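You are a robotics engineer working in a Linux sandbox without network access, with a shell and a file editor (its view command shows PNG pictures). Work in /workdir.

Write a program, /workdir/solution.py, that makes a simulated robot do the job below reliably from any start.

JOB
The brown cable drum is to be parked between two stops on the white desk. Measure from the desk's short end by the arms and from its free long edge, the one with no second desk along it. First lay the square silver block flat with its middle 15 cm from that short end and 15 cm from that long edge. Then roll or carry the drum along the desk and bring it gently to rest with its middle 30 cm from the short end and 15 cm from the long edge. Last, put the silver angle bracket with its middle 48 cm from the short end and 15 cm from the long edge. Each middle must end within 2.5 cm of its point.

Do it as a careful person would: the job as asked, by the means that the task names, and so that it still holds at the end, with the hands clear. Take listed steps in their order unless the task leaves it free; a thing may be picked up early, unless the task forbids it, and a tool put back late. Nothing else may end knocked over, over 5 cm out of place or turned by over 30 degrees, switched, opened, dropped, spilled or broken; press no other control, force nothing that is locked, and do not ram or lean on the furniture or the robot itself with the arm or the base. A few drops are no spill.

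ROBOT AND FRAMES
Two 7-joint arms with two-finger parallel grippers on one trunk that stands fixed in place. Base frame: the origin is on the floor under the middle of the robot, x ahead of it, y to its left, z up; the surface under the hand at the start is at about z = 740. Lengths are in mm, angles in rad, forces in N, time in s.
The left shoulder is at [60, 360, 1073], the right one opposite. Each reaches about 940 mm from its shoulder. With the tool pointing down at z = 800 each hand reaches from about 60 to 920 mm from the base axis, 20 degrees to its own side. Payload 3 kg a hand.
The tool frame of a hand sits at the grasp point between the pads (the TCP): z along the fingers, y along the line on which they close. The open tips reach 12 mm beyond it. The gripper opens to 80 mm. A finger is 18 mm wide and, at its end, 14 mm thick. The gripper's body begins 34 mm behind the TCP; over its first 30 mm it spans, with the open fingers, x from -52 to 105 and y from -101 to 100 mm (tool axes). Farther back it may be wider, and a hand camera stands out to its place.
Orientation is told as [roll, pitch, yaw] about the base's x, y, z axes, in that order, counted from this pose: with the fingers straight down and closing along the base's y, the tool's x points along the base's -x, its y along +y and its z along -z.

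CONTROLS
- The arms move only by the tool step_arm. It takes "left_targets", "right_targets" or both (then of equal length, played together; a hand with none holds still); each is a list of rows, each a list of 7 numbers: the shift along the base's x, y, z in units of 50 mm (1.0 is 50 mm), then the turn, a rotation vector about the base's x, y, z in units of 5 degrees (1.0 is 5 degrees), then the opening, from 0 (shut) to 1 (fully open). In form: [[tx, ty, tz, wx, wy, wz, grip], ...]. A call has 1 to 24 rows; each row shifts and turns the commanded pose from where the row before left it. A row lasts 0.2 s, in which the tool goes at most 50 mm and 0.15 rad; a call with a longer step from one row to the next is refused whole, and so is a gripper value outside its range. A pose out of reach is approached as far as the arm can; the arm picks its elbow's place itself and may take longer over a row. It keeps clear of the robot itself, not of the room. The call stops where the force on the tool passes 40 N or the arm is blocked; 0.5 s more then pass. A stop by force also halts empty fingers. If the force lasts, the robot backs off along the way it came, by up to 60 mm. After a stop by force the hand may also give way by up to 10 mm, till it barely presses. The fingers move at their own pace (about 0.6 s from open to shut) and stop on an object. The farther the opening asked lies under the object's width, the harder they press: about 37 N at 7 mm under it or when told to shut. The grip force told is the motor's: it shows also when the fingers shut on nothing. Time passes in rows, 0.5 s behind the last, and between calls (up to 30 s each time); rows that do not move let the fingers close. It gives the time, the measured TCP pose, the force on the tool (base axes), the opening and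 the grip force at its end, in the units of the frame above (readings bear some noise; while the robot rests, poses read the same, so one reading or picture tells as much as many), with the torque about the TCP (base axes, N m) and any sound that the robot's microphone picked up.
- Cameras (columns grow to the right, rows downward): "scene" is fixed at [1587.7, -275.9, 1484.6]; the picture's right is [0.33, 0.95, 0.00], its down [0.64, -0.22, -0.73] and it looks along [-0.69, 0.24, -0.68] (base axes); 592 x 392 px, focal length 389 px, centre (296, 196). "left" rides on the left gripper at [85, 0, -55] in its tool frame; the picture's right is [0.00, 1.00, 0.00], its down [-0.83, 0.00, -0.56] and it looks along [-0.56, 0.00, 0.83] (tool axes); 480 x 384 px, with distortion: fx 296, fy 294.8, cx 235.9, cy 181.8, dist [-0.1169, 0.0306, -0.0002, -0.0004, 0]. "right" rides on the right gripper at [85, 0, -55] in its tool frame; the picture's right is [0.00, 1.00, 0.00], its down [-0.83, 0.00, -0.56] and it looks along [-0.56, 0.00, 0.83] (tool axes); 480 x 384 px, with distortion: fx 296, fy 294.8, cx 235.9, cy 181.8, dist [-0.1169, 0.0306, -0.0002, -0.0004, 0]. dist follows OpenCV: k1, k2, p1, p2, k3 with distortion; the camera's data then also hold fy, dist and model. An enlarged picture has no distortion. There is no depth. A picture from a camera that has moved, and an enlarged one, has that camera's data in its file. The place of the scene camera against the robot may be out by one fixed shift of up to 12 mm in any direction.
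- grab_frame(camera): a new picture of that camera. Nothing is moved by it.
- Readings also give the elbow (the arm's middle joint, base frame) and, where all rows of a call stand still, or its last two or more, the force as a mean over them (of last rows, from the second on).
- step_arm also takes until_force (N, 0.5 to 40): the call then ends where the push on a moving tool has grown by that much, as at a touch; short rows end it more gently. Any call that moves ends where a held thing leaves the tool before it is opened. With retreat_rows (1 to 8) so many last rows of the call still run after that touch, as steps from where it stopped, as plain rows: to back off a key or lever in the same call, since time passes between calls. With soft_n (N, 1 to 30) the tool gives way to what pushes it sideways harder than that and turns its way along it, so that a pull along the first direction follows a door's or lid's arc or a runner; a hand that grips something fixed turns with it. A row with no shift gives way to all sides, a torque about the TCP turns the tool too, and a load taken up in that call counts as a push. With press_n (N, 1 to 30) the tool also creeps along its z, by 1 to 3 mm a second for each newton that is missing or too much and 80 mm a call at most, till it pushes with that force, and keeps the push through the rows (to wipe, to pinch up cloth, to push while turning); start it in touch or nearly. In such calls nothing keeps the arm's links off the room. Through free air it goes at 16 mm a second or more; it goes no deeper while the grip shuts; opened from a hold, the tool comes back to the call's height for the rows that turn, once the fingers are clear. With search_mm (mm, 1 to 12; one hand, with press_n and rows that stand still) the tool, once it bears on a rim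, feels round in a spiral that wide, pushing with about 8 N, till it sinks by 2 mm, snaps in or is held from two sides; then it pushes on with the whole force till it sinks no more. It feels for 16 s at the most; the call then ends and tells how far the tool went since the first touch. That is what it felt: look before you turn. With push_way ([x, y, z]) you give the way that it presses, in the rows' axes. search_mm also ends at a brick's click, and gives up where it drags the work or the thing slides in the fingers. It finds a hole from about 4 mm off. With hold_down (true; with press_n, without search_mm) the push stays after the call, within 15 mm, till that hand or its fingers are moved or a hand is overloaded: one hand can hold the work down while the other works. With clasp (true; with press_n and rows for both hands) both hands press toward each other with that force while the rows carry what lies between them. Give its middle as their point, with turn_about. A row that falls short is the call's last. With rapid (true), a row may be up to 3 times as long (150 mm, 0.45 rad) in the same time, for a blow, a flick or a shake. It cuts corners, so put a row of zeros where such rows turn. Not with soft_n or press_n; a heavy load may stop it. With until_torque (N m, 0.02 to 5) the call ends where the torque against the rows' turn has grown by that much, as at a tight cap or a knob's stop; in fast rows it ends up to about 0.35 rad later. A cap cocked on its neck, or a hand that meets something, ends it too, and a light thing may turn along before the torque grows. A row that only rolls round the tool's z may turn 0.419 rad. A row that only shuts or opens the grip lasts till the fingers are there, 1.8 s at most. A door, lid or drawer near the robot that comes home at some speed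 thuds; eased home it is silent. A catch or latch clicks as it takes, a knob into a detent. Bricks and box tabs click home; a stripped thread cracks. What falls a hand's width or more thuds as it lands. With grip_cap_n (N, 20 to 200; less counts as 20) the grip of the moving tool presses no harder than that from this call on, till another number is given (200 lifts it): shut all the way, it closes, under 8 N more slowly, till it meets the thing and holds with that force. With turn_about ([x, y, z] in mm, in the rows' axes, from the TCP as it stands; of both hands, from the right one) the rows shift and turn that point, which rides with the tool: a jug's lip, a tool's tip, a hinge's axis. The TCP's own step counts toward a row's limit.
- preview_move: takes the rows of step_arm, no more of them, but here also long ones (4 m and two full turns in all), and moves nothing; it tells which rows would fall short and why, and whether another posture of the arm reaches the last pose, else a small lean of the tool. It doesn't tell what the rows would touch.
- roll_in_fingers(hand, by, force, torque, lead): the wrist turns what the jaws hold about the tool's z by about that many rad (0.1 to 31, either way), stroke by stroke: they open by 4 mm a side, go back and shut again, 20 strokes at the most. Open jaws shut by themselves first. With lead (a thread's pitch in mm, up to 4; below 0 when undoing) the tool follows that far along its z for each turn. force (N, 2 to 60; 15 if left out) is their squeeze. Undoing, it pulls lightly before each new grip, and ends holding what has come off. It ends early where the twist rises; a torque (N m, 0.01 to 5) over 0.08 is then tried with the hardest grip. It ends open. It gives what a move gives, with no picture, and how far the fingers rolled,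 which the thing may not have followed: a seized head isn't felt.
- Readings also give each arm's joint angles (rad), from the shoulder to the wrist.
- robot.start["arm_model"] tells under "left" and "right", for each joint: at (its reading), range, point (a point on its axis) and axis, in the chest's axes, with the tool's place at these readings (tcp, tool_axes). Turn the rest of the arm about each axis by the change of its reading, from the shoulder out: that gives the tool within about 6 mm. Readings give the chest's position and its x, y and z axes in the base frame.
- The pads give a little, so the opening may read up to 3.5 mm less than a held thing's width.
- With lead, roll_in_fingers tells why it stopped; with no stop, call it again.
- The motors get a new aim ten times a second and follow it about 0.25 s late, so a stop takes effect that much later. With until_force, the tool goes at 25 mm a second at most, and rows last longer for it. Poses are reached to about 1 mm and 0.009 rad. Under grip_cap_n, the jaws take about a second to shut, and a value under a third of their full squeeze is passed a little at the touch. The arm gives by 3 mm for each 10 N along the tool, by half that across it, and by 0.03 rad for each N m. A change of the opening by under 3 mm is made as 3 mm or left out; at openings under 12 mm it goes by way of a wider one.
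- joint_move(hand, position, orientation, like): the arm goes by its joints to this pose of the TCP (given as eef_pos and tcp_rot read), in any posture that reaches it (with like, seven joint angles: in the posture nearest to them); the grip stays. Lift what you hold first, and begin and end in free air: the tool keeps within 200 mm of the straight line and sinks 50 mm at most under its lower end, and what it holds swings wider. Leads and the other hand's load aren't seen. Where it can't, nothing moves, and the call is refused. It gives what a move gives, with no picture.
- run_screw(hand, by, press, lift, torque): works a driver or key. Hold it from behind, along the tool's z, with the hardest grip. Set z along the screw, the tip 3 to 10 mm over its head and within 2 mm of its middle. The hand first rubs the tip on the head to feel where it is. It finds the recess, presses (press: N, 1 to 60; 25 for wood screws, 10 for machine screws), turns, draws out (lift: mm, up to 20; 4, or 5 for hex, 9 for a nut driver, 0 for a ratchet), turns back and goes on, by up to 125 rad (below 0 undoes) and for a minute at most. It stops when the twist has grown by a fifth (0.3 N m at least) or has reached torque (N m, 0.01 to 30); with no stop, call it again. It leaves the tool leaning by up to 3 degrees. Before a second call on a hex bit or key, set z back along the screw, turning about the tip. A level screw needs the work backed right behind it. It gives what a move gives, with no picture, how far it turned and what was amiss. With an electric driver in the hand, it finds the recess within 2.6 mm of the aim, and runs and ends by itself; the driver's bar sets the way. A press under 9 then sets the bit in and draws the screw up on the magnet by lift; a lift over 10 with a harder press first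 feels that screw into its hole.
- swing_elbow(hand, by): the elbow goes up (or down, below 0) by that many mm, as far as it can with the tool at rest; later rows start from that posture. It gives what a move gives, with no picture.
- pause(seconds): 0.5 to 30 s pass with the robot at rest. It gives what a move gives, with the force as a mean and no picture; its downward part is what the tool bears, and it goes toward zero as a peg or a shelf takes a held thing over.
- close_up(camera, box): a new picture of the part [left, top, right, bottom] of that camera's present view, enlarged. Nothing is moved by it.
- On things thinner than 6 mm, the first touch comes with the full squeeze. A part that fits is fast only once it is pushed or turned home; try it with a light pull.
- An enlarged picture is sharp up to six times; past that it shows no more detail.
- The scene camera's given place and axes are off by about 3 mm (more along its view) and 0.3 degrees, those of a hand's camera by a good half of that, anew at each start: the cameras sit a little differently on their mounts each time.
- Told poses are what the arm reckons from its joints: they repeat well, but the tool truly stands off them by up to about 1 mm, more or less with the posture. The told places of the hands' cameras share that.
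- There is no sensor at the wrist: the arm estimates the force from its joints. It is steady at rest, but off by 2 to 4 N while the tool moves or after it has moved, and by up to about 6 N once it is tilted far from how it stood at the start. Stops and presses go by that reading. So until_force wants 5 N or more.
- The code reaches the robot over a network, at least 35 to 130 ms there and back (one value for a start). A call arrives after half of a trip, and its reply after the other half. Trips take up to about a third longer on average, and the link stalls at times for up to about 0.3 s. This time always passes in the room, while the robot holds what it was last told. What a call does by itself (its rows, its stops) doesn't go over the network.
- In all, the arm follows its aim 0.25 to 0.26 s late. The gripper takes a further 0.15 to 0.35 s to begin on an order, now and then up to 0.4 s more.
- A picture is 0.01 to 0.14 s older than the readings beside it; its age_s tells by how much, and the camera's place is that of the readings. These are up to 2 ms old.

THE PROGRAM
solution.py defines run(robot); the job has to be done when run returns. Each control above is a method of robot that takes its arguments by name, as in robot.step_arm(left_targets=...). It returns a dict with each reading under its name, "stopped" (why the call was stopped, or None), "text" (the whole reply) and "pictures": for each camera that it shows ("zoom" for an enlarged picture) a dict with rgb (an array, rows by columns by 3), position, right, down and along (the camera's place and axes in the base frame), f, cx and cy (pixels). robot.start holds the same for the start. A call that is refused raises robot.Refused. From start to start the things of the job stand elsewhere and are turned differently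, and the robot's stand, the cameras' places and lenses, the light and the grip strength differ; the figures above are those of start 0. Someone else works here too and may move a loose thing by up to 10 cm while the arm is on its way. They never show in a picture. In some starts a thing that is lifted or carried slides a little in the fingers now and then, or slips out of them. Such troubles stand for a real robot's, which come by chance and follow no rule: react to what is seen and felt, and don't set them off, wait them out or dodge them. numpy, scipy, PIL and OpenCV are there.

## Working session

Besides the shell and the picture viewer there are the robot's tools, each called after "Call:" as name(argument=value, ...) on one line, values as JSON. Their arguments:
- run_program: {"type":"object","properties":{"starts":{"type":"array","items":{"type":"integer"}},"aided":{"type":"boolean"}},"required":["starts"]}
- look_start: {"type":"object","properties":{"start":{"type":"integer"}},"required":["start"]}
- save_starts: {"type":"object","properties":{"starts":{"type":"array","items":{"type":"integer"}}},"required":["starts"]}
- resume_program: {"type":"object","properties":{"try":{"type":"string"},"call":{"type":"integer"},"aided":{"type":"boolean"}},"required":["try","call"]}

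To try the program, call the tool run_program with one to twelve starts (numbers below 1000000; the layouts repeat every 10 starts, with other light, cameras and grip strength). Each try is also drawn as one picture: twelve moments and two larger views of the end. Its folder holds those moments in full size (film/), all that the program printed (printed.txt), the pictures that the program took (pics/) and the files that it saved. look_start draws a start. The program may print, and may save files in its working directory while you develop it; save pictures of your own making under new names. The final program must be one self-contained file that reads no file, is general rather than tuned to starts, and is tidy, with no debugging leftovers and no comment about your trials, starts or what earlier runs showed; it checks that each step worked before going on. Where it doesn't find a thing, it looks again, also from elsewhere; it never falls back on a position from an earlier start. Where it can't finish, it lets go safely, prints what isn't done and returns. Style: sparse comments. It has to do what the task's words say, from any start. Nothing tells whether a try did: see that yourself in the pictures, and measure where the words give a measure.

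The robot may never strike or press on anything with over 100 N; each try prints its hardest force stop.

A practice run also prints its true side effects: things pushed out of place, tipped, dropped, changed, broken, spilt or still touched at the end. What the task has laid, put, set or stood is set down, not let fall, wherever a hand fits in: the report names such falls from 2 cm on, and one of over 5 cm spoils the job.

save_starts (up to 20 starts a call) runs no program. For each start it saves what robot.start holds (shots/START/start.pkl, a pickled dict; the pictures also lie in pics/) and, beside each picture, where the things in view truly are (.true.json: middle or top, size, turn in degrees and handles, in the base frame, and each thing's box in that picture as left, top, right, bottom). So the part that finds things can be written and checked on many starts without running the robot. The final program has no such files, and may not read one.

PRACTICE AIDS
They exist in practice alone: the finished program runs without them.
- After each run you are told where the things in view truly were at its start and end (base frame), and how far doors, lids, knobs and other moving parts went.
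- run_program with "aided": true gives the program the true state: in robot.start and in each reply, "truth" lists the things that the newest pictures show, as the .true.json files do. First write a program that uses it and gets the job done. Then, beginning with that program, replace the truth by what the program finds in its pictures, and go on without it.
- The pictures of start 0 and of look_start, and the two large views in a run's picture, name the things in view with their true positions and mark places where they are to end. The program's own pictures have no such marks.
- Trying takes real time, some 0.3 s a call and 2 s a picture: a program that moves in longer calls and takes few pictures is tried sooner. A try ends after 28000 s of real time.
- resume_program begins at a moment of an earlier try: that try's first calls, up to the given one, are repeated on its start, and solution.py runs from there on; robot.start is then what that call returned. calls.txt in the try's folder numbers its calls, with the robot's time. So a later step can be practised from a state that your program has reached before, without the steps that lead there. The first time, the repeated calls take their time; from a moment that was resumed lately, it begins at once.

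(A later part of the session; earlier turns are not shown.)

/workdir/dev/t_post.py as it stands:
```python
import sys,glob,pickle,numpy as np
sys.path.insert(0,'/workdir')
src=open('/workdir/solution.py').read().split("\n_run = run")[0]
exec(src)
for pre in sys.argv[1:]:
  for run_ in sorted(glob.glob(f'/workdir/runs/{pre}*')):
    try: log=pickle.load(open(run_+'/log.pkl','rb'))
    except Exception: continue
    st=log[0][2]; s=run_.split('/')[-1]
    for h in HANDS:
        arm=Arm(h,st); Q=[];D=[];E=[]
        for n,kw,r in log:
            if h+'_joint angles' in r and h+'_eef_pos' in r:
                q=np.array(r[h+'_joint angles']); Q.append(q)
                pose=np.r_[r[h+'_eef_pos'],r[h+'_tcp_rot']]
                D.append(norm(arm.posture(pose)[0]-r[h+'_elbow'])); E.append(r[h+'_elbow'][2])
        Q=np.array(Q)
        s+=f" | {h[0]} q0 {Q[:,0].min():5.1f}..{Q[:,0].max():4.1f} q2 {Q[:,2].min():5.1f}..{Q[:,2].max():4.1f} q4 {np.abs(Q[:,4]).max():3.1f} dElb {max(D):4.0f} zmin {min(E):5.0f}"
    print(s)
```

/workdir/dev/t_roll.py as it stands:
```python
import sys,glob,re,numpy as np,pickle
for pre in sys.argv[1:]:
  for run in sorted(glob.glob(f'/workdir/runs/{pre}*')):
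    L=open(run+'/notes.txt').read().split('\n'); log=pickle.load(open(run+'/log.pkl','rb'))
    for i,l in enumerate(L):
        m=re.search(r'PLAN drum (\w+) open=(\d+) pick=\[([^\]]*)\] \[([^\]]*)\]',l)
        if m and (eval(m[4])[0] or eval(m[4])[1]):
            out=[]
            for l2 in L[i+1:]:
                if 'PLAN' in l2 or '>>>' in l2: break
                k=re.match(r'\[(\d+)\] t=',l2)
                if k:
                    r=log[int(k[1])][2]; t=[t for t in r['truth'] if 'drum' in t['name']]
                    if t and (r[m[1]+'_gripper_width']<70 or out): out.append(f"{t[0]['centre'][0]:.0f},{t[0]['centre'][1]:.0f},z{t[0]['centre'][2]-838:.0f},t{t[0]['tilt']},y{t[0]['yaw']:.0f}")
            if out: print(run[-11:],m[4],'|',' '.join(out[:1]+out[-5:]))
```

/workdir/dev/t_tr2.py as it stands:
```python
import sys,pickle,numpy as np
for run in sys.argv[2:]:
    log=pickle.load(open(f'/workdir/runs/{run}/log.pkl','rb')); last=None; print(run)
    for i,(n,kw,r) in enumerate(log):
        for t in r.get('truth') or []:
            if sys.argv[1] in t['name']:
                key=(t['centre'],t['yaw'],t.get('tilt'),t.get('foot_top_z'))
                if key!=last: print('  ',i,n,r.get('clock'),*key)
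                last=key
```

Call:
run_program(starts=[63,96,66,99,100,101,102,103,104,105,106,107], aided=true)

```text
start 63: the program ran to its end; ended at 184 s after 120 calls; force stops 0; side effects: none; picture: runs/021_start63/film.png
truly, at the start (base frame, mm): motor mount block middle [598.0, 86.0, 748.0], turned 60.0 degrees; white desk top [900.0, 0.0, 740.0], turned 90.0 degrees; cable drum middle [845.0, 146.0, 838.0], turned 90.0 degrees; angle bracket middle [690.0, 242.0, 765.0], turned 159.0 degrees
truly, at the end (base frame, mm): motor mount block middle [694.0, -335.0, 748.0], turned 90.0 degrees; white desk top [900.0, 0.0, 740.0], turned 90.0 degrees; cable drum middle [694.0, -180.0, 838.0], turned 90.0 degrees; angle bracket middle [693.0, -8.0, 765.0], turned 90.0 degrees
The block stands 2 mm from its point.
The drum stands 44 mm from its point.
The drum stands 4 mm from its point.
The bracket stands 1 mm from its point.
Done.

start 96: the program ran to its end; ended at 250 s after 169 calls; force stops 0; side effects: none; picture: runs/021_start96/film.png
truly, at the start (base frame, mm): motor mount block middle [802.0, -78.0, 748.0], turned -56.0 degrees; white desk top [900.0, 0.0, 740.0], turned 90.0 degrees; cable drum middle [853.0, 101.0, 838.0], turned 90.0 degrees; angle bracket middle [747.0, 328.0, 765.0], turned -35.0 degrees
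truly, at the end (base frame, mm): motor mount block middle [693.0, -337.0, 748.0], turned 0.0 degrees; white desk top [900.0, 0.0, 740.0], turned 90.0 degrees; cable drum middle [694.0, -183.0, 838.0], turned 90.0 degrees; angle bracket middle [694.0, -10.0, 765.0], turned -90.0 degrees
Looking again: the block is no longer where it was.
Looking again: a move was stopped (stopped in row 16 (right hand): the held thing left the tool; the commanded pose is now the measured one).
The block stands 0 mm from its point.
Looking again: the drum has slid in the fingers.
The drum stands 7 mm from its point.
The bracket stands 2 mm from its point.
Done.

start 66: the program ran to its end; ended at 125 s after 80 calls; force stops 0; side effects: none; picture: runs/021_start66/film.png
truly, at the start (base frame, mm): motor mount block middle [802.0, -78.0, 748.0], turned -56.0 degrees; white desk top [900.0, 0.0, 740.0], turned 90.0 degrees; cable drum middle [853.0, 101.0, 838.0], turned 90.0 degrees; angle bracket middle [747.0, 328.0, 765.0], turned -35.0 degrees
truly, at the end (base frame, mm): motor mount block middle [692.0, -338.0, 748.0], turned -89.0 degrees; white desk top [900.0, 0.0, 740.0], turned 90.0 degrees; cable drum middle [691.0, -188.0, 838.0], turned 90.0 degrees; angle bracket middle [690.0, -10.0, 765.0], turned -90.0 degrees
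The block stands 1 mm from its point.
The drum stands 1 mm from its point.
The bracket stands 2 mm from its point.
Done.

start 99: the program ran to its end; ended at 134 s after 86 calls; force stops 0; side effects: none; picture: runs/021_start99/film.png
truly, at the start (base frame, mm): motor mount block middle [580.0, -188.0, 748.0], turned -170.0 degrees; white desk top [700.0, -150.0, 740.0], turned 0.0 degrees; cable drum middle [828.0, -380.0, 838.0], turned 0.0 degrees; angle bracket middle [650.0, -109.0, 765.0], turned 64.0 degrees; nylon gear middle [450.0, -338.0, 747.0], turned 0.0 degrees
truly, at the end (base frame, mm): motor mount block middle [366.0, 57.0, 748.0], turned -180.0 degrees; white desk top [700.0, -150.0, 740.0], turned 0.0 degrees; cable drum middle [517.0, 56.0, 838.0], turned 0.0 degrees; angle bracket middle [696.0, 55.0, 765.0], turned 61.0 degrees; nylon gear middle [450.0, -338.0, 747.0], turned 0.0 degrees
The block stands 2 mm from its point.
The drum stands 3 mm from its point.
The bracket stands 2 mm from its point.
Done.

start 100: the program ran to its end; ended at 108 s after 70 calls; force stops 0; side effects: none; picture: runs/021_start100/film.png
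truly, at the start (base frame, mm): motor mount block middle [622.0, -146.0, 748.0], turned -13.0 degrees; white desk top [900.0, 100.0, 740.0], turned 90.0 degrees; cable drum middle [707.0, 99.0, 838.0], turned 90.0 degrees; angle bracket middle [649.0, 286.0, 765.0], turned 135.0 degrees; nylon gear middle [950.0, -241.0, 747.0], turned 90.0 degrees
truly, at the end (base frame, mm): motor mount block middle [694.0, -235.0, 748.0], turned 0.0 degrees; white desk top [900.0, 100.0, 740.0], turned 90.0 degrees; cable drum middle [693.0, -84.0, 838.0], turned 90.0 degrees; angle bracket middle [693.0, 95.0, 765.0], turned 90.0 degrees
The block stands 1 mm from its point.
The drum stands 1 mm from its point.
The bracket stands 2 mm from its point.
Done.

start 101: the program ran to its end; ended at 180 s after 130 calls; force stops 0; side effects: none; picture: runs/021_start101/film.png
truly, at the start (base frame, mm): motor mount block middle [693.0, -136.0, 748.0], turned -47.0 degrees; white desk top [900.0, 0.0, 740.0], turned 90.0 degrees; cable drum middle [725.0, 66.0, 838.0], turned 90.0 degrees; angle bracket middle [670.0, 335.0, 765.0], turned -46.0 degrees
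truly, at the end (base frame, mm): motor mount block middle [694.0, -339.0, 748.0], turned -90.0 degrees; white desk top [900.0, 0.0, 740.0], turned 90.0 degrees; cable drum middle [693.0, -185.0, 838.0], turned 90.0 degrees; angle bracket middle [694.0, -10.0, 765.0], turned -90.0 degrees
Looking again: the block is no longer where it was.
Looking again: a move was stopped (stopped in row 8 (right hand): the held thing left the tool; the commanded pose is now the measured one).
The block stands 3 mm from its point.
The drum stands 1 mm from its point.
The bracket stands 2 mm from its point.
Done.

start 102: the program ran to its end; ended at 155 s after 95 calls; force stops 0; side effects: none; picture: runs/021_start102/film.png
truly, at the start (base frame, mm): motor mount block middle [571.0, 15.0, 748.0], turned 46.0 degrees; white desk top [700.0, -250.0, 740.0], turned 0.0 degrees; cable drum middle [617.0, -363.0, 838.0], turned 0.0 degrees; angle bracket middle [861.0, -183.0, 765.0], turned -62.0 degrees; nylon gear middle [383.0, -300.0, 747.0], turned 0.0 degrees
truly, at the end (base frame, mm): motor mount block middle [365.0, -49.0, 748.0], turned 0.0 degrees; white desk top [700.0, -250.0, 740.0], turned 0.0 degrees; cable drum middle [515.0, -46.0, 838.0], turned 0.0 degrees; angle bracket middle [696.0, -46.0, 765.0], turned 59.0 degrees; nylon gear middle [383.0, -300.0, 747.0], turned 0.0 degrees
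The block stands 1 mm from its point.
The drum stands 0 mm from its point.
The bracket stands 2 mm from its point.
Done.

start 103: the program ran to its end; ended at 131 s after 80 calls; force stops 0; side effects: none; picture: runs/021_start103/film.png
truly, at the start (base frame, mm): motor mount block middle [598.0, 86.0, 748.0], turned 60.0 degrees; white desk top [900.0, 0.0, 740.0], turned 90.0 degrees; cable drum middle [845.0, 146.0, 838.0], turned 90.0 degrees; angle bracket middle [690.0, 242.0, 765.0], turned 159.0 degrees
truly, at the end (base frame, mm): motor mount block middle [691.0, -338.0, 748.0], turned 90.0 degrees; white desk top [900.0, 0.0, 740.0], turned 90.0 degrees; cable drum middle [693.0, -191.0, 838.0], turned 90.0 degrees; angle bracket middle [693.0, -12.0, 765.0], turned 90.0 degrees
The block stands 2 mm from its point.
The drum stands 5 mm from its point.
The bracket stands 3 mm from its point.
Done.

start 104: the program ran to its end; ended at 150 s after 82 calls; force stops 0; side effects: none; picture: runs/021_start104/film.png
truly, at the start (base frame, mm): motor mount block middle [456.0, -18.0, 748.0], turned -159.0 degrees; white desk top [700.0, -200.0, 740.0], turned 0.0 degrees; cable drum middle [642.0, -28.0, 838.0], turned 0.0 degrees; angle bracket middle [779.0, 115.0, 765.0], turned 62.0 degrees; nylon gear middle [450.0, -185.0, 747.0], turned 0.0 degrees
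truly, at the end (base frame, mm): motor mount block middle [365.0, 5.0, 748.0], turned -180.0 degrees; white desk top [700.0, -200.0, 740.0], turned 0.0 degrees; cable drum middle [518.0, 6.0, 838.0], turned 0.0 degrees; angle bracket middle [695.0, 5.0, 765.0], turned -180.0 degrees
The block stands 2 mm from its point.
The drum stands 3 mm from its point.
The bracket stands 2 mm from its point.
Done.

start 105: the program ran to its end; ended at 236 s after 130 calls; force stops 0; side effects: none; picture: runs/021_start105/film.png
truly, at the start (base frame, mm): motor mount block middle [663.0, 18.0, 748.0], turned 129.0 degrees; white desk top [950.0, -50.0, 740.0], turned 90.0 degrees; cable drum middle [748.0, 18.0, 838.0], turned 90.0 degrees; angle bracket middle [698.0, 339.0, 765.0], turned -71.0 degrees
truly, at the end (base frame, mm): motor mount block middle [742.0, -383.0, 748.0], turned 90.0 degrees; white desk top [950.0, -50.0, 740.0], turned 90.0 degrees; cable drum middle [745.0, -233.0, 838.0], turned 90.0 degrees; angle bracket middle [744.0, -59.0, 765.0], turned -90.0 degrees
Looking again: a move was stopped (stopped in row 3 (right hand): the held thing left the tool; the commanded pose is now the measured one).
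The block stands 327 mm from its point.
The block stands 2 mm from its point.
The drum stands 1 mm from its point.
The bracket stands 2 mm from its point.
Done.

start 106: the program ran to its end; ended at 138 s after 84 calls; force stops 0; side effects: none; picture: runs/021_start106/film.png
truly, at the start (base frame, mm): motor mount block middle [802.0, -78.0, 748.0], turned -56.0 degrees; white desk top [900.0, 0.0, 740.0], turned 90.0 degrees; cable drum middle [853.0, 101.0, 838.0], turned 90.0 degrees; angle bracket middle [747.0, 328.0, 765.0], turned -35.0 degrees
truly, at the end (base frame, mm): motor mount block middle [694.0, -335.0, 748.0], turned -90.0 degrees; white desk top [900.0, 0.0, 740.0], turned 90.0 degrees; cable drum middle [692.0, -182.0, 838.0], turned 91.0 degrees; angle bracket middle [690.0, -5.0, 765.0], turned -90.0 degrees
The block stands 1 mm from its point.
The drum stands 3 mm from its point.
The bracket stands 1 mm from its point.
Done.

start 107: the program ran to its end; ended at 299 s after 227 calls; force stops 0; side effects: none; picture: runs/021_start107/film.png
truly, at the start (base frame, mm): motor mount block middle [688.0, -245.0, 748.0], turned 67.0 degrees; white desk top [900.0, 0.0, 740.0], turned 90.0 degrees; cable drum middle [779.0, -78.0, 838.0], turned 90.0 degrees; angle bracket middle [743.0, 400.0, 765.0], turned -51.0 degrees
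truly, at the end (base frame, mm): motor mount block middle [693.0, -334.0, 748.0], turned 90.0 degrees; white desk top [900.0, 0.0, 740.0], turned 90.0 degrees; cable drum middle [694.0, -181.0, 840.0], turned 90.0 degrees; angle bracket middle [691.0, -9.0, 765.0], turned -89.0 degrees
Looking again: a move was stopped (stopped in row 9 (right hand): the held thing left the tool; the commanded pose is now the measured one).
The block stands 0 mm from its point.
Looking again: the drum has slid in the fingers.
Looking again: the drum has slid in the fingers.
Looking again: the drum has slid in the fingers.
The drum stands 3 mm from its point.
The bracket stands 4 mm from its point.
Done.
```

```bash
cd /workdir/dev && python t_derr.py 021; python t_roll.py 021; python t_post.py 021
```

```text
n1 above pitch0        n= 23 along  -2.9±2.7 max  5.7 | across ±1.3 max  2.8 | yaw ±0.0 | score 0.83 min 0.73
n1 other               n= 47 along  -0.4±2.1 max  5.5 | across ±2.5 max  7.0 | yaw ±0.3 | score 0.84 min 0.69
21_start101 0.0, -10.0, 90.0 | 726,66,z0,t1,y90 694,-185,z0,t1,y90 693,-185,z0,t0,y90 693,-185,z0,t0,y90 693,-185,z0,t0,y90 693,-185,z0,t0,y90
21_start103 0.0, -30.0, -90.0 | 845,146,z0,t0,y90 731,-106,z25,t0,y90 694,-191,z25,t0,y90 693,-191,z0,t0,y90 693,-191,z0,t0,y90 693,-191,z0,t0,y90
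21_start105 0.0, -10.0, 90.0 | 747,18,z0,t0,y90 745,-232,z0,t1,y90 745,-233,z0,t0,y90 745,-233,z0,t0,y90 745,-233,z0,t0,y90 745,-233,z0,t0,y90
21_start106 4.0, -30.0, -90.0 | 853,101,z0,t0,y90 745,-87,z26,t0,y91 692,-183,z25,t0,y91 693,-182,z0,t0,y91 692,-182,z0,t0,y91 692,-182,z0,t0,y91
021_start63 0.0, -30.0, -90.0 | 843,147,z0,t0,y90 731,-100,z24,t0,y90 693,-183,z25,t0,y90 696,-177,z1,t2,y90 697,-233,z2,t30,y90 697,-233,z2,t31,y90
021_start66 4.0, -30.0, -90.0 | 854,101,z0,t0,y90 732,-114,z25,t0,y90 691,-188,z26,t0,y90 691,-188,z0,t0,y90 691,-188,z0,t0,y90 691,-188,z0,t0,y90
021_start96 4.0, -30.0, -90.0 | 851,102,z0,t0,y90 851,102,z0,t0,y90 851,101,z26,t0,y91 804,18,z2,t3,y91
021_start96 0.0, -30.0, -87.0 | 808,20,z0,t0,y92 732,-116,z25,t0,y90 694,-183,z24,t0,y90 694,-184,z0,t0,y90 694,-183,z0,t0,y90 694,-183,z0,t0,y90
021_start100 | l q0  -0.0.. 0.6 q2  -0.3.. 0.1 q4 0.2 dElb   70 zmin  1197 | r q0  -0.2.. 0.3 q2  -0.1.. 0.2 q4 0.2 dElb   26 zmin  1238
021_start101 | l q0  -0.1.. 0.5 q2  -0.3.. 0.2 q4 0.2 dElb   67 zmin  1195 | r q0  -0.6.. 0.4 q2  -0.0.. 0.5 q4 0.3 dElb   58 zmin  1190
021_start102 | l q0  -0.1.. 0.8 q2  -0.4.. 0.3 q4 0.2 dElb   91 zmin  1220 | r q0  -0.4.. 0.4 q2   0.0.. 0.6 q4 0.5 dElb   86 zmin  1119
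021_start103 | l q0  -0.0.. 0.5 q2  -0.3.. 0.2 q4 0.4 dElb   58 zmin  1153 | r q0  -0.5.. 0.5 q2  -0.0.. 0.3 q4 0.3 dElb   49 zmin  1201
021_start104 | l q0  -0.4.. 0.4 q2  -0.2.. 0.7 q4 0.6 dElb   72 zmin  1107 | r q0  -0.1.. 0.6 q2  -0.2.. 0.4 q4 0.2 dElb   46 zmin  1364
021_start105 | l q0  -0.1.. 0.6 q2  -0.4.. 0.2 q4 0.6 dElb  106 zmin  1135 | r q0  -0.7.. 0.7 q2  -0.4.. 0.5 q4 0.3 dElb  104 zmin  1193
021_start106 | l q0  -0.0.. 0.5 q2  -0.3.. 0.2 q4 0.4 dElb   60 zmin  1145 | r q0  -0.1.. 0.4 q2  -0.2.. 0.2 q4 0.3 dElb   36 zmin  1125
021_start107 | l q0  -0.1.. 0.5 q2  -0.3.. 0.1 q4 0.2 dElb   80 zmin  1200 | r q0  -0.5.. 0.2 q2  -0.1.. 0.6 q4 0.4 dElb   64 zmin  1196
021_start63 | l q0  -0.2.. 0.5 q2  -0.3.. 0.3 q4 0.4 dElb   62 zmin  1154 | r q0  -0.1.. 0.8 q2  -0.3.. 0.1 q4 0.2 dElb   59 zmin  1200
021_start66 | l q0  -0.0.. 0.5 q2  -0.3.. 0.2 q4 0.4 dElb   62 zmin  1144 | r q0  -0.2.. 0.3 q2  -0.1.. 0.2 q4 0.2 dElb   30 zmin  1124
021_start96 | l q0  -0.3.. 0.4 q2  -0.2.. 0.5 q4 0.3 dElb   56 zmin  1150 | r q0  -0.7.. 0.3 q2  -0.1.. 0.7 q4 0.5 dElb   82 zmin  1070
021_start99 | l q0   0.0.. 0.4 q2  -0.3.. 0.1 q4 0.2 dElb   74 zmin  1370 | r q0  -0.2.. 0.8 q2  -0.2.. 0.4 q4 0.2 dElb   41 zmin  1092
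```

```bash
cd /workdir/runs && python ../dev/t_tr2.py drum 021_start63 021_start107; python ../dev/t_tr2.py block 021_start105; n=$(grep -n "stands 44" 021_start63/notes.txt | head -1 | cut -d: -f1); sed -n "$((n-22)),$((n+1))p" 021_start63/notes.txt | cut -c1-220; grep "PLAN\|>>>" 021_start105/notes.txt | cut -c1-220
```

```text
021_start63
   0 start 0.0 [845.0, 146.0, 838.0] 90.0 0 [740.0, 936.0]
   45 step_arm 72.8 [843.0, 147.0, 838.0] 90.0 0 [740.0, 937.0]
   47 step_arm 74.0 [843.0, 147.0, 863.0] 90.0 1 [764.0, 962.0]
   49 step_arm 76.5 [806.0, 64.0, 863.0] 90.0 0 [764.0, 961.0]
   50 grab_frame None [806.0, 64.0, 862.0] 90.0 0 [764.0, 961.0]
   51 step_arm 78.9 [768.0, -18.0, 863.0] 90.0 0 [764.0, 961.0]
   52 grab_frame None [768.0, -18.0, 862.0] 90.0 0 [764.0, 961.0]
   53 step_arm 81.4 [731.0, -100.0, 862.0] 90.0 0 [764.0, 961.0]
   54 grab_frame None [730.0, -100.0, 862.0] 90.0 0 [764.0, 961.0]
   55 step_arm 83.8 [693.0, -183.0, 863.0] 90.0 0 [764.0, 962.0]
   56 grab_frame None [693.0, -183.0, 863.0] 90.0 0 [765.0, 962.0]
   57 step_arm 85.5 [696.0, -177.0, 839.0] 90.0 2 [738.0, 940.0]
   58 step_arm 87.0 [697.0, -233.0, 840.0] 90.0 30 [706.0, 974.0]
   59 step_arm 88.8 [697.0, -233.0, 840.0] 90.0 31 [706.0, 974.0]
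   74 step_arm 113.0 [697.0, -219.0, 838.0] 90.0 22 [710.0, 966.0]
   88 step_arm 128.6 [696.0, -218.0, 862.0] 90.0 22 [734.0, 991.0]
   89 grab_frame None [696.0, -218.0, 863.0] 90.0 22 [735.0, 991.0]
   90 step_arm 130.1 [693.0, -180.0, 864.0] 90.0 23 [735.0, 993.0]
   92 step_arm 133.4 [693.0, -180.0, 838.0] 90.0 23 [710.0, 967.0]
   93 step_arm 135.1 [694.0, -180.0, 838.0] 90.0 22 [710.0, 966.0]
021_start107
   0 start 0.0 [779.0, -78.0, 838.0] 90.0 0 [740.0, 936.0]
   66 step_arm 91.4 [778.0, -78.0, 838.0] 90.0 0 [740.0, 936.0]
   68 step_arm 93.2 [779.0, -78.0, 838.0] 90.0 1 [740.0, 937.0]
   70 step_arm 94.8 [778.0, -78.0, 838.0] 90.0 1 [740.0, 937.0]
   71 step_arm 96.5 [780.0, -78.0, 838.0] 90.0 0 [740.0, 936.0]
   107 step_arm 140.4 [779.0, -78.0, 838.0] 90.0 0 [740.0, 937.0]
   109 step_arm 141.6 [778.0, -77.0, 862.0] 90.0 0 [764.0, 961.0]
   111 step_arm 143.6 [736.0, -130.0, 864.0] 90.0 0 [765.0, 962.0]
   113 step_arm 145.6 [697.0, -170.0, 840.0] 90.0 3 [739.0, 941.0]
   114 grab_frame None [697.0, -169.0, 840.0] 90.0 3 [739.0, 941.0]
   115 step_arm 147.2 [697.0, -170.0, 840.0] 90.0 3 [739.0, 940.0]
   116 step_arm 148.9 [701.0, -169.0, 838.0] 90.0 1 [740.0, 937.0]
   117 step_arm 150.7 [702.0, -169.0, 840.0] 90.0 0 [742.0, 938.0]
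   139 step_arm 177.7 [702.0, -169.0, 838.0] 90.0 0 [740.0, 936.0]
   151 step_arm 192.4 [701.0, -169.0, 838.0] 90.0 0 [740.0, 936.0]
   153 step_arm 194.3 [701.0, -170.0, 838.0] 90.0 1 [740.0, 937.0]
   156 step_arm 197.5 [700.0, -170.0, 838.0] 90.0 0 [740.0, 936.0]
   191 step_arm 242.8 [699.0, -170.0, 838.0] 90.0 0 [740.0, 937.0]
   193 step_arm 244.0 [700.0, -170.0, 864.0] 90.0 1 [765.0, 963.0]
   194 grab_frame None [699.0, -170.0, 864.0] 90.0 1 [765.0, 963.0]
   195 step_arm 245.0 [692.0, -181.0, 864.0] 90.0 1 [765.0, 962.0]
   197 step_arm 248.0 [693.0, -181.0, 838.0] 90.0 1 [740.0, 937.0]
   198 step_arm 249.8 [694.0, -181.0, 840.0] 90.0 0 [742.0, 938.0]
021_start105
   0 start 0.0 [663.0, 18.0, 748.0] 129.0 0 [740.0, 756.0]
   29 step_arm 41.6 [663.0, 20.0, 748.0] 128.0 0 [740.0, 756.0]
   30 step_arm 42.9 [662.0, 20.0, 748.0] 96.0 0 [740.0, 756.0]
   60 step_arm 111.1 [662.0, 19.0, 748.0] 96.0 0 [740.0, 756.0]
   61 step_arm 112.3 [662.0, 20.0, 773.0] 96.0 1 [765.0, 781.0]
   62 step_arm 114.7 [663.0, -68.0, 773.0] 90.0 0 [765.0, 781.0]
   63 step_arm 117.6 [663.0, -68.0, 748.0] 90.0 0 [740.0, 756.0]
   76 step_arm 142.5 [663.0, -65.0, 748.0] 90.0 0 [740.0, 756.0]
   77 step_arm 143.7 [663.0, -64.0, 772.0] 89.0 0 [763.0, 780.0]
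   78 step_arm 149.0 [657.0, -313.0, 771.0] 90.0 0 [763.0, 779.0]
   79 step_arm 151.8 [742.0, -384.0, 772.0] 90.0 0 [764.0, 780.0]
   80 step_arm 154.8 [743.0, -384.0, 748.0] 90.0 0 [740.0, 756.0]
   81 step_arm 156.6 [742.0, -383.0, 748.0] 90.0 0 [740.0, 756.0]
    fit motor mount block n=1 reach=30 at [693.0, -332.0] -> [694.2, -328.5] yaw=0 score=0.79 err=[0.2, 6.5] dyaw=0.0 z=748.0 tilt=0
[42] t=67.3 left n=8 [841, 185, 960] [0, -30, -90] F=[0.5, -0.3, -0.3] w=80.0 g=0.1 q=[0.0, 1.0, 0.2, 0.9, 0.4, 1.2, -1.6]  stop=None
[43] t=68.2 left n=2 [842, 185, 960] [0, -30, -90] F=[1.1, -0.1, -0.7] w=80.0 g=0.0 q=[0.0, 1.0, 0.2, 0.9, 0.4, 1.2, -1.6]  stop=None
[44] t=71.0 left n=6 [842, 158, 913] [0, -30, -90] F=[0.8, 0.8, 0.7] w=80.0 g=0.0 q=[0.0, 1.0, 0.2, 0.9, 0.4, 1.1, -1.6] 10 stop=None
[45] t=72.8 left n=4 [842, 158, 913] [0, -30, -90] F=[1.2, 0.8, 0.9] w=64.0 g=39.2 q=[0.0, 1.1, 0.2, 0.9, 0.4, 1.1, -1.6]  stop=None
[46] grab_frame {'camera': 'left'}
[47] t=74.0 left n=3 [842, 158, 937] [0, -30, -90] F=[0.7, 1.2, -4.7] w=64.0 g=38.9 q=[0.0, 1.0, 0.2, 0.9, 0.4, 1.2, -1.6]  stop=None
[48] grab_frame {'camera': 'left'}
[49] t=76.5 left n=9 [805, 75, 937] [0, -30, -90] F=[0.5, 0.1, -3.6] w=63.9 g=38.8 q=[0.2, 0.9, 0.2, 1.1, 0.4, 1.0, -1.5]  stop=None
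[50] grab_frame {'camera': 'left'}
[51] t=78.9 left n=9 [767, -6, 937] [0, -30, -90] F=[0.2, 1.3, -4.1] w=63.9 g=38.8 q=[0.3, 0.9, 0.2, 1.2, 0.4, 0.9, -1.4]  stop=None
[52] grab_frame {'camera': 'left'}
[53] t=81.4 left n=9 [730, -89, 937] [0, -30, -90] F=[-1.4, 0.9, -3.3] w=63.9 g=38.1 q=[0.4, 0.9, 0.2, 1.2, 0.4, 0.8, -1.3]  stop=None
[54] grab_frame {'camera': 'left'}
[55] t=83.8 left n=9 [692, -172, 938] [0, -30, -90] F=[0.7, 0.7, -4.2] w=63.9 g=38.6 q=[0.5, 0.9, 0.2, 1.1, 0.3, 0.8, -1.2]  stop=None
[56] grab_frame {'camera': 'left'}
[57] t=85.5 left n=17 [693, -172, 937] [0, -30, -90] F=[1.1, 0.6, 1.4] w=63.9 g=39.2 q=[0.5, 0.9, 0.2, 1.1, 0.3, 0.8, -1.2] 6 stop=stopped in row 5 (left hand): the force on the tool changed by as much as was asked; the 
[58] t=87.0 left n=4 [692, -172, 937] [0, -30, -90] F=[0.8, 0.6, 1.3] w=79.9 g=0.1 q=[0.5, 0.9, 0.2, 1.1, 0.4, 0.8, -1.2]  stop=None
[59] t=88.8 left n=6 [692, -144, 984] [0, -30, -90] F=[0.8, -0.8, -0.6] w=79.9 g=0.1 q=[0.5, 0.8, 0.2, 1.2, 0.4, 0.8, -1.2]  stop=None
[60] pause {'seconds': 2}
[61] close_up {'camera': 'right', 'box': [275, 158, 480, 322]}
    fit cable drum n=1 reach=63 at [692.0, -185.0] -> [699.5, -227.6] yaw=91 score=0.69 err=[2.5, 5.4] dyaw=1.1 z=840.0 tilt=31
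>>> The drum stands 44 mm from its point.
  PLAN drum right open=80 pick=[699.0, -228.0, 909.0] [0.0, 0.0, 91.0] place=[692.0, -185.0, 909.0] [0.0, 0.0, 90.0] via=[] cost=0.2 clutter=[[945.0, -85.0]] corner=[538.2, -489.9] yaw=90.1
  PLAN block right open=78 pick=[659.0, 20.0, 757.0] [0.0, -20.0, 9.0] place=[742.0, -383.0, 757.0] [0.0, -20.0, -30.0] via=[[659.0, -243.0, 782.0]] cost=7.1 clutter=[[990.0, -140.0]] corner=[588.2, -538.5] yaw=89.8
>>> Looking again: a move was stopped (stopped in row 3 (right hand): the held thing left the tool; the commanded pose is now the measured one).
  PLAN block left open=66 pick=[657.0, 22.0, 757.0] [0.0, -20.0, 6.0] place=[657.0, -68.0, 757.0] [0.0, -20.0, -0.0] via=[] cost=3.4 clutter=[[997.0, -147.0]] corner=[588.2, -538.5] yaw=89.8
>>> The block stands 327 mm from its point.
  PLAN block right open=66 pick=[658.0, -68.0, 756.0] [0.0, -10.0, -1.0] place=[743.0, -384.0, 756.0] [0.0, -10.0, -0.0] via=[[658.0, -314.0, 781.0]] cost=2.6 clutter=[[997.0, -147.0]] corner=[588.2, -538.5] yaw=89.8
>>> The block stands 2 mm from its point.
  PLAN drum right open=80 pick=[750.0, 20.0, 910.0] [0.0, -10.0, 90.0] place=[744.0, -234.0, 910.0] [0.0, -10.0, 90.0] via=[] cost=0.9 clutter=[[997.0, -147.0]] corner=[588.2, -538.5] yaw=89.8
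>>> The drum stands 1 mm from its point.
  PLAN bracket left open=36 pick=[675.0, 330.0, 767.0] [0.0, -10.0, -72.0] place=[721.0, -54.0, 767.0] [0.0, -10.0, -90.0] via=[] cost=0.7 clutter=[[997.0, -147.0]] corner=[588.2, -538.5] yaw=89.8
>>> The bracket stands 2 mm from its point.
>>> Done.
```

```bash
cd /workdir/runs && for n in $(grep -n "has slid" 021_start107/notes.txt | cut -d: -f1); do sed -n "$((n-6)),$((n+3))p" 021_start107/notes.txt | cut -c1-200; echo; done
```

```text
[64] t=86.8 right n=2 [777, -82, 964] [0, 0, 90] F=[0.5, 1.2, -0.2] w=80.0 g=0.1 q=[0.2, 0.9, 0.4, 1.1, -0.3, 1.3, -1.1]  stop=None
[65] t=89.6 right n=6 [778, -83, 909] [0, 0, 90] F=[-0.1, 0.2, 0.8] w=80.0 g=0.1 q=[0.2, 0.9, 0.4, 1.1, -0.3, 1.2, -1.1] 10 stop=None
[66] t=91.4 right n=4 [778, -84, 910] [0, 0, 90] F=[1.5, 0.6, -0.1] w=63.8 g=42.5 q=[0.1, 0.9, 0.4, 1.1, -0.3, 1.2, -1.1]  stop=None
[67] grab_frame {'camera': 'right'}
[68] t=93.2 right n=3 [777, -82, 935] [0, 0, 90] F=[0.6, 0.7, -0.6] w=63.8 g=42.0 q=[0.2, 0.9, 0.4, 1.1, -0.3, 1.2, -1.1]  stop=None
[69] grab_frame {'camera': 'right'}
>>> Looking again: the drum has slid in the fingers.
[70] t=94.8 right n=17 [777, -82, 935] [0, 0, 90] F=[0.8, 0.9, -2.1] w=63.8 g=42.0 q=[0.2, 0.9, 0.4, 1.1, -0.3, 1.2, -1.1] 6 stop=stopped in row 5 (right hand): the force on the tool changed by as muc
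[71] t=96.5 right n=4 [777, -82, 935] [0, 0, 90] F=[0.4, 0.6, -0.3] w=79.8 g=0.0 q=[0.2, 0.9, 0.4, 1.1, -0.3, 1.2, -1.1]  stop=None
[72] t=98.3 right n=6 [777, -82, 990] [0, 0, 90] F=[0.0, 0.9, 0.4] w=79.8 g=0.2 q=[0.2, 0.9, 0.4, 1.0, -0.3, 1.3, -1.1]  stop=None

[109] t=141.6 right n=3 [778, -81, 933] [0, 0, 90] F=[0.0, 1.2, -5.0] w=63.8 g=42.2 q=[0.1, 0.9, 0.4, 1.1, -0.3, 1.2, -1.1]  stop=None
[110] grab_frame {'camera': 'right'}
[111] t=143.6 right n=7 [735, -134, 935] [0, 0, 90] F=[1.3, 1.2, -3.1] w=63.8 g=41.8 q=[0.0, 0.7, 0.4, 1.5, -0.3, 1.0, -1.1]  stop=None
[112] grab_frame {'camera': 'right'}
[113] t=145.6 right n=7 [692, -186, 936] [0, 0, 91] F=[1.7, 2.3, 2.1] w=64.3 g=42.1 q=[-0.1, 0.5, 0.4, 1.8, -0.3, 0.9, -1.2]  stop=None
[114] grab_frame {'camera': 'right'}
>>> Looking again: the drum has slid in the fingers.
[115] t=147.2 right n=17 [692, -186, 936] [0, 0, 91] F=[-0.1, 2.1, -1.8] w=64.3 g=42.4 q=[-0.1, 0.5, 0.4, 1.8, -0.3, 0.9, -1.2] 6 stop=stopped in row 5 (right hand): the force on the tool changed by a
[116] t=148.9 right n=4 [691, -186, 936] [0, 0, 91] F=[0.4, 2.0, 0.6] w=80.0 g=0.0 q=[-0.1, 0.5, 0.4, 1.8, -0.3, 0.9, -1.2]  stop=None
[117] t=150.7 right n=6 [691, -186, 991] [0, 0, 91] F=[0.1, 1.2, 1.0] w=80.0 g=0.1 q=[-0.1, 0.4, 0.5, 1.7, -0.2, 1.0, -1.2]  stop=None

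[149] t=187.8 right n=2 [701, -173, 965] [0, 0, 90] F=[0.4, 0.9, -0.5] w=80.0 g=0.1 q=[-0.1, 0.5, 0.5, 1.7, -0.3, 1.0, -1.1]  stop=None
[150] t=190.6 right n=6 [701, -173, 908] [0, 0, 90] F=[0.2, 0.9, -0.7] w=80.0 g=0.1 q=[-0.1, 0.6, 0.5, 1.7, -0.3, 0.9, -1.1] 10 stop=None
[151] t=192.4 right n=4 [701, -173, 908] [0, 0, 90] F=[-0.9, 0.9, -0.4] w=64.0 g=42.2 q=[-0.1, 0.6, 0.5, 1.7, -0.3, 0.9, -1.1]  stop=None
[152] grab_frame {'camera': 'right'}
[153] t=194.3 right n=3 [701, -173, 936] [0, 0, 90] F=[0.1, 1.0, 0.0] w=63.8 g=42.2 q=[-0.1, 0.6, 0.5, 1.7, -0.3, 0.9, -1.1]  stop=None
[154] grab_frame {'camera': 'right'}
>>> Looking again: the drum has slid in the fingers.
[155] t=195.8 right n=17 [702, -173, 936] [0, 0, 90] F=[0.3, 0.9, -2.5] w=63.8 g=41.7 q=[-0.1, 0.6, 0.5, 1.7, -0.3, 0.9, -1.1] 6 stop=stopped in row 4 (right hand): the force on the tool changed by as
[156] t=197.5 right n=4 [702, -173, 936] [0, 0, 90] F=[0.3, 1.0, -0.1] w=79.8 g=0.0 q=[-0.1, 0.6, 0.5, 1.7, -0.3, 0.9, -1.1]  stop=None
[157] t=199.4 right n=6 [701, -173, 991] [0, 0, 90] F=[0.6, 1.0, -0.2] w=79.8 g=0.0 q=[-0.1, 0.5, 0.5, 1.7, -0.3, 1.0, -1.1]  stop=None
```

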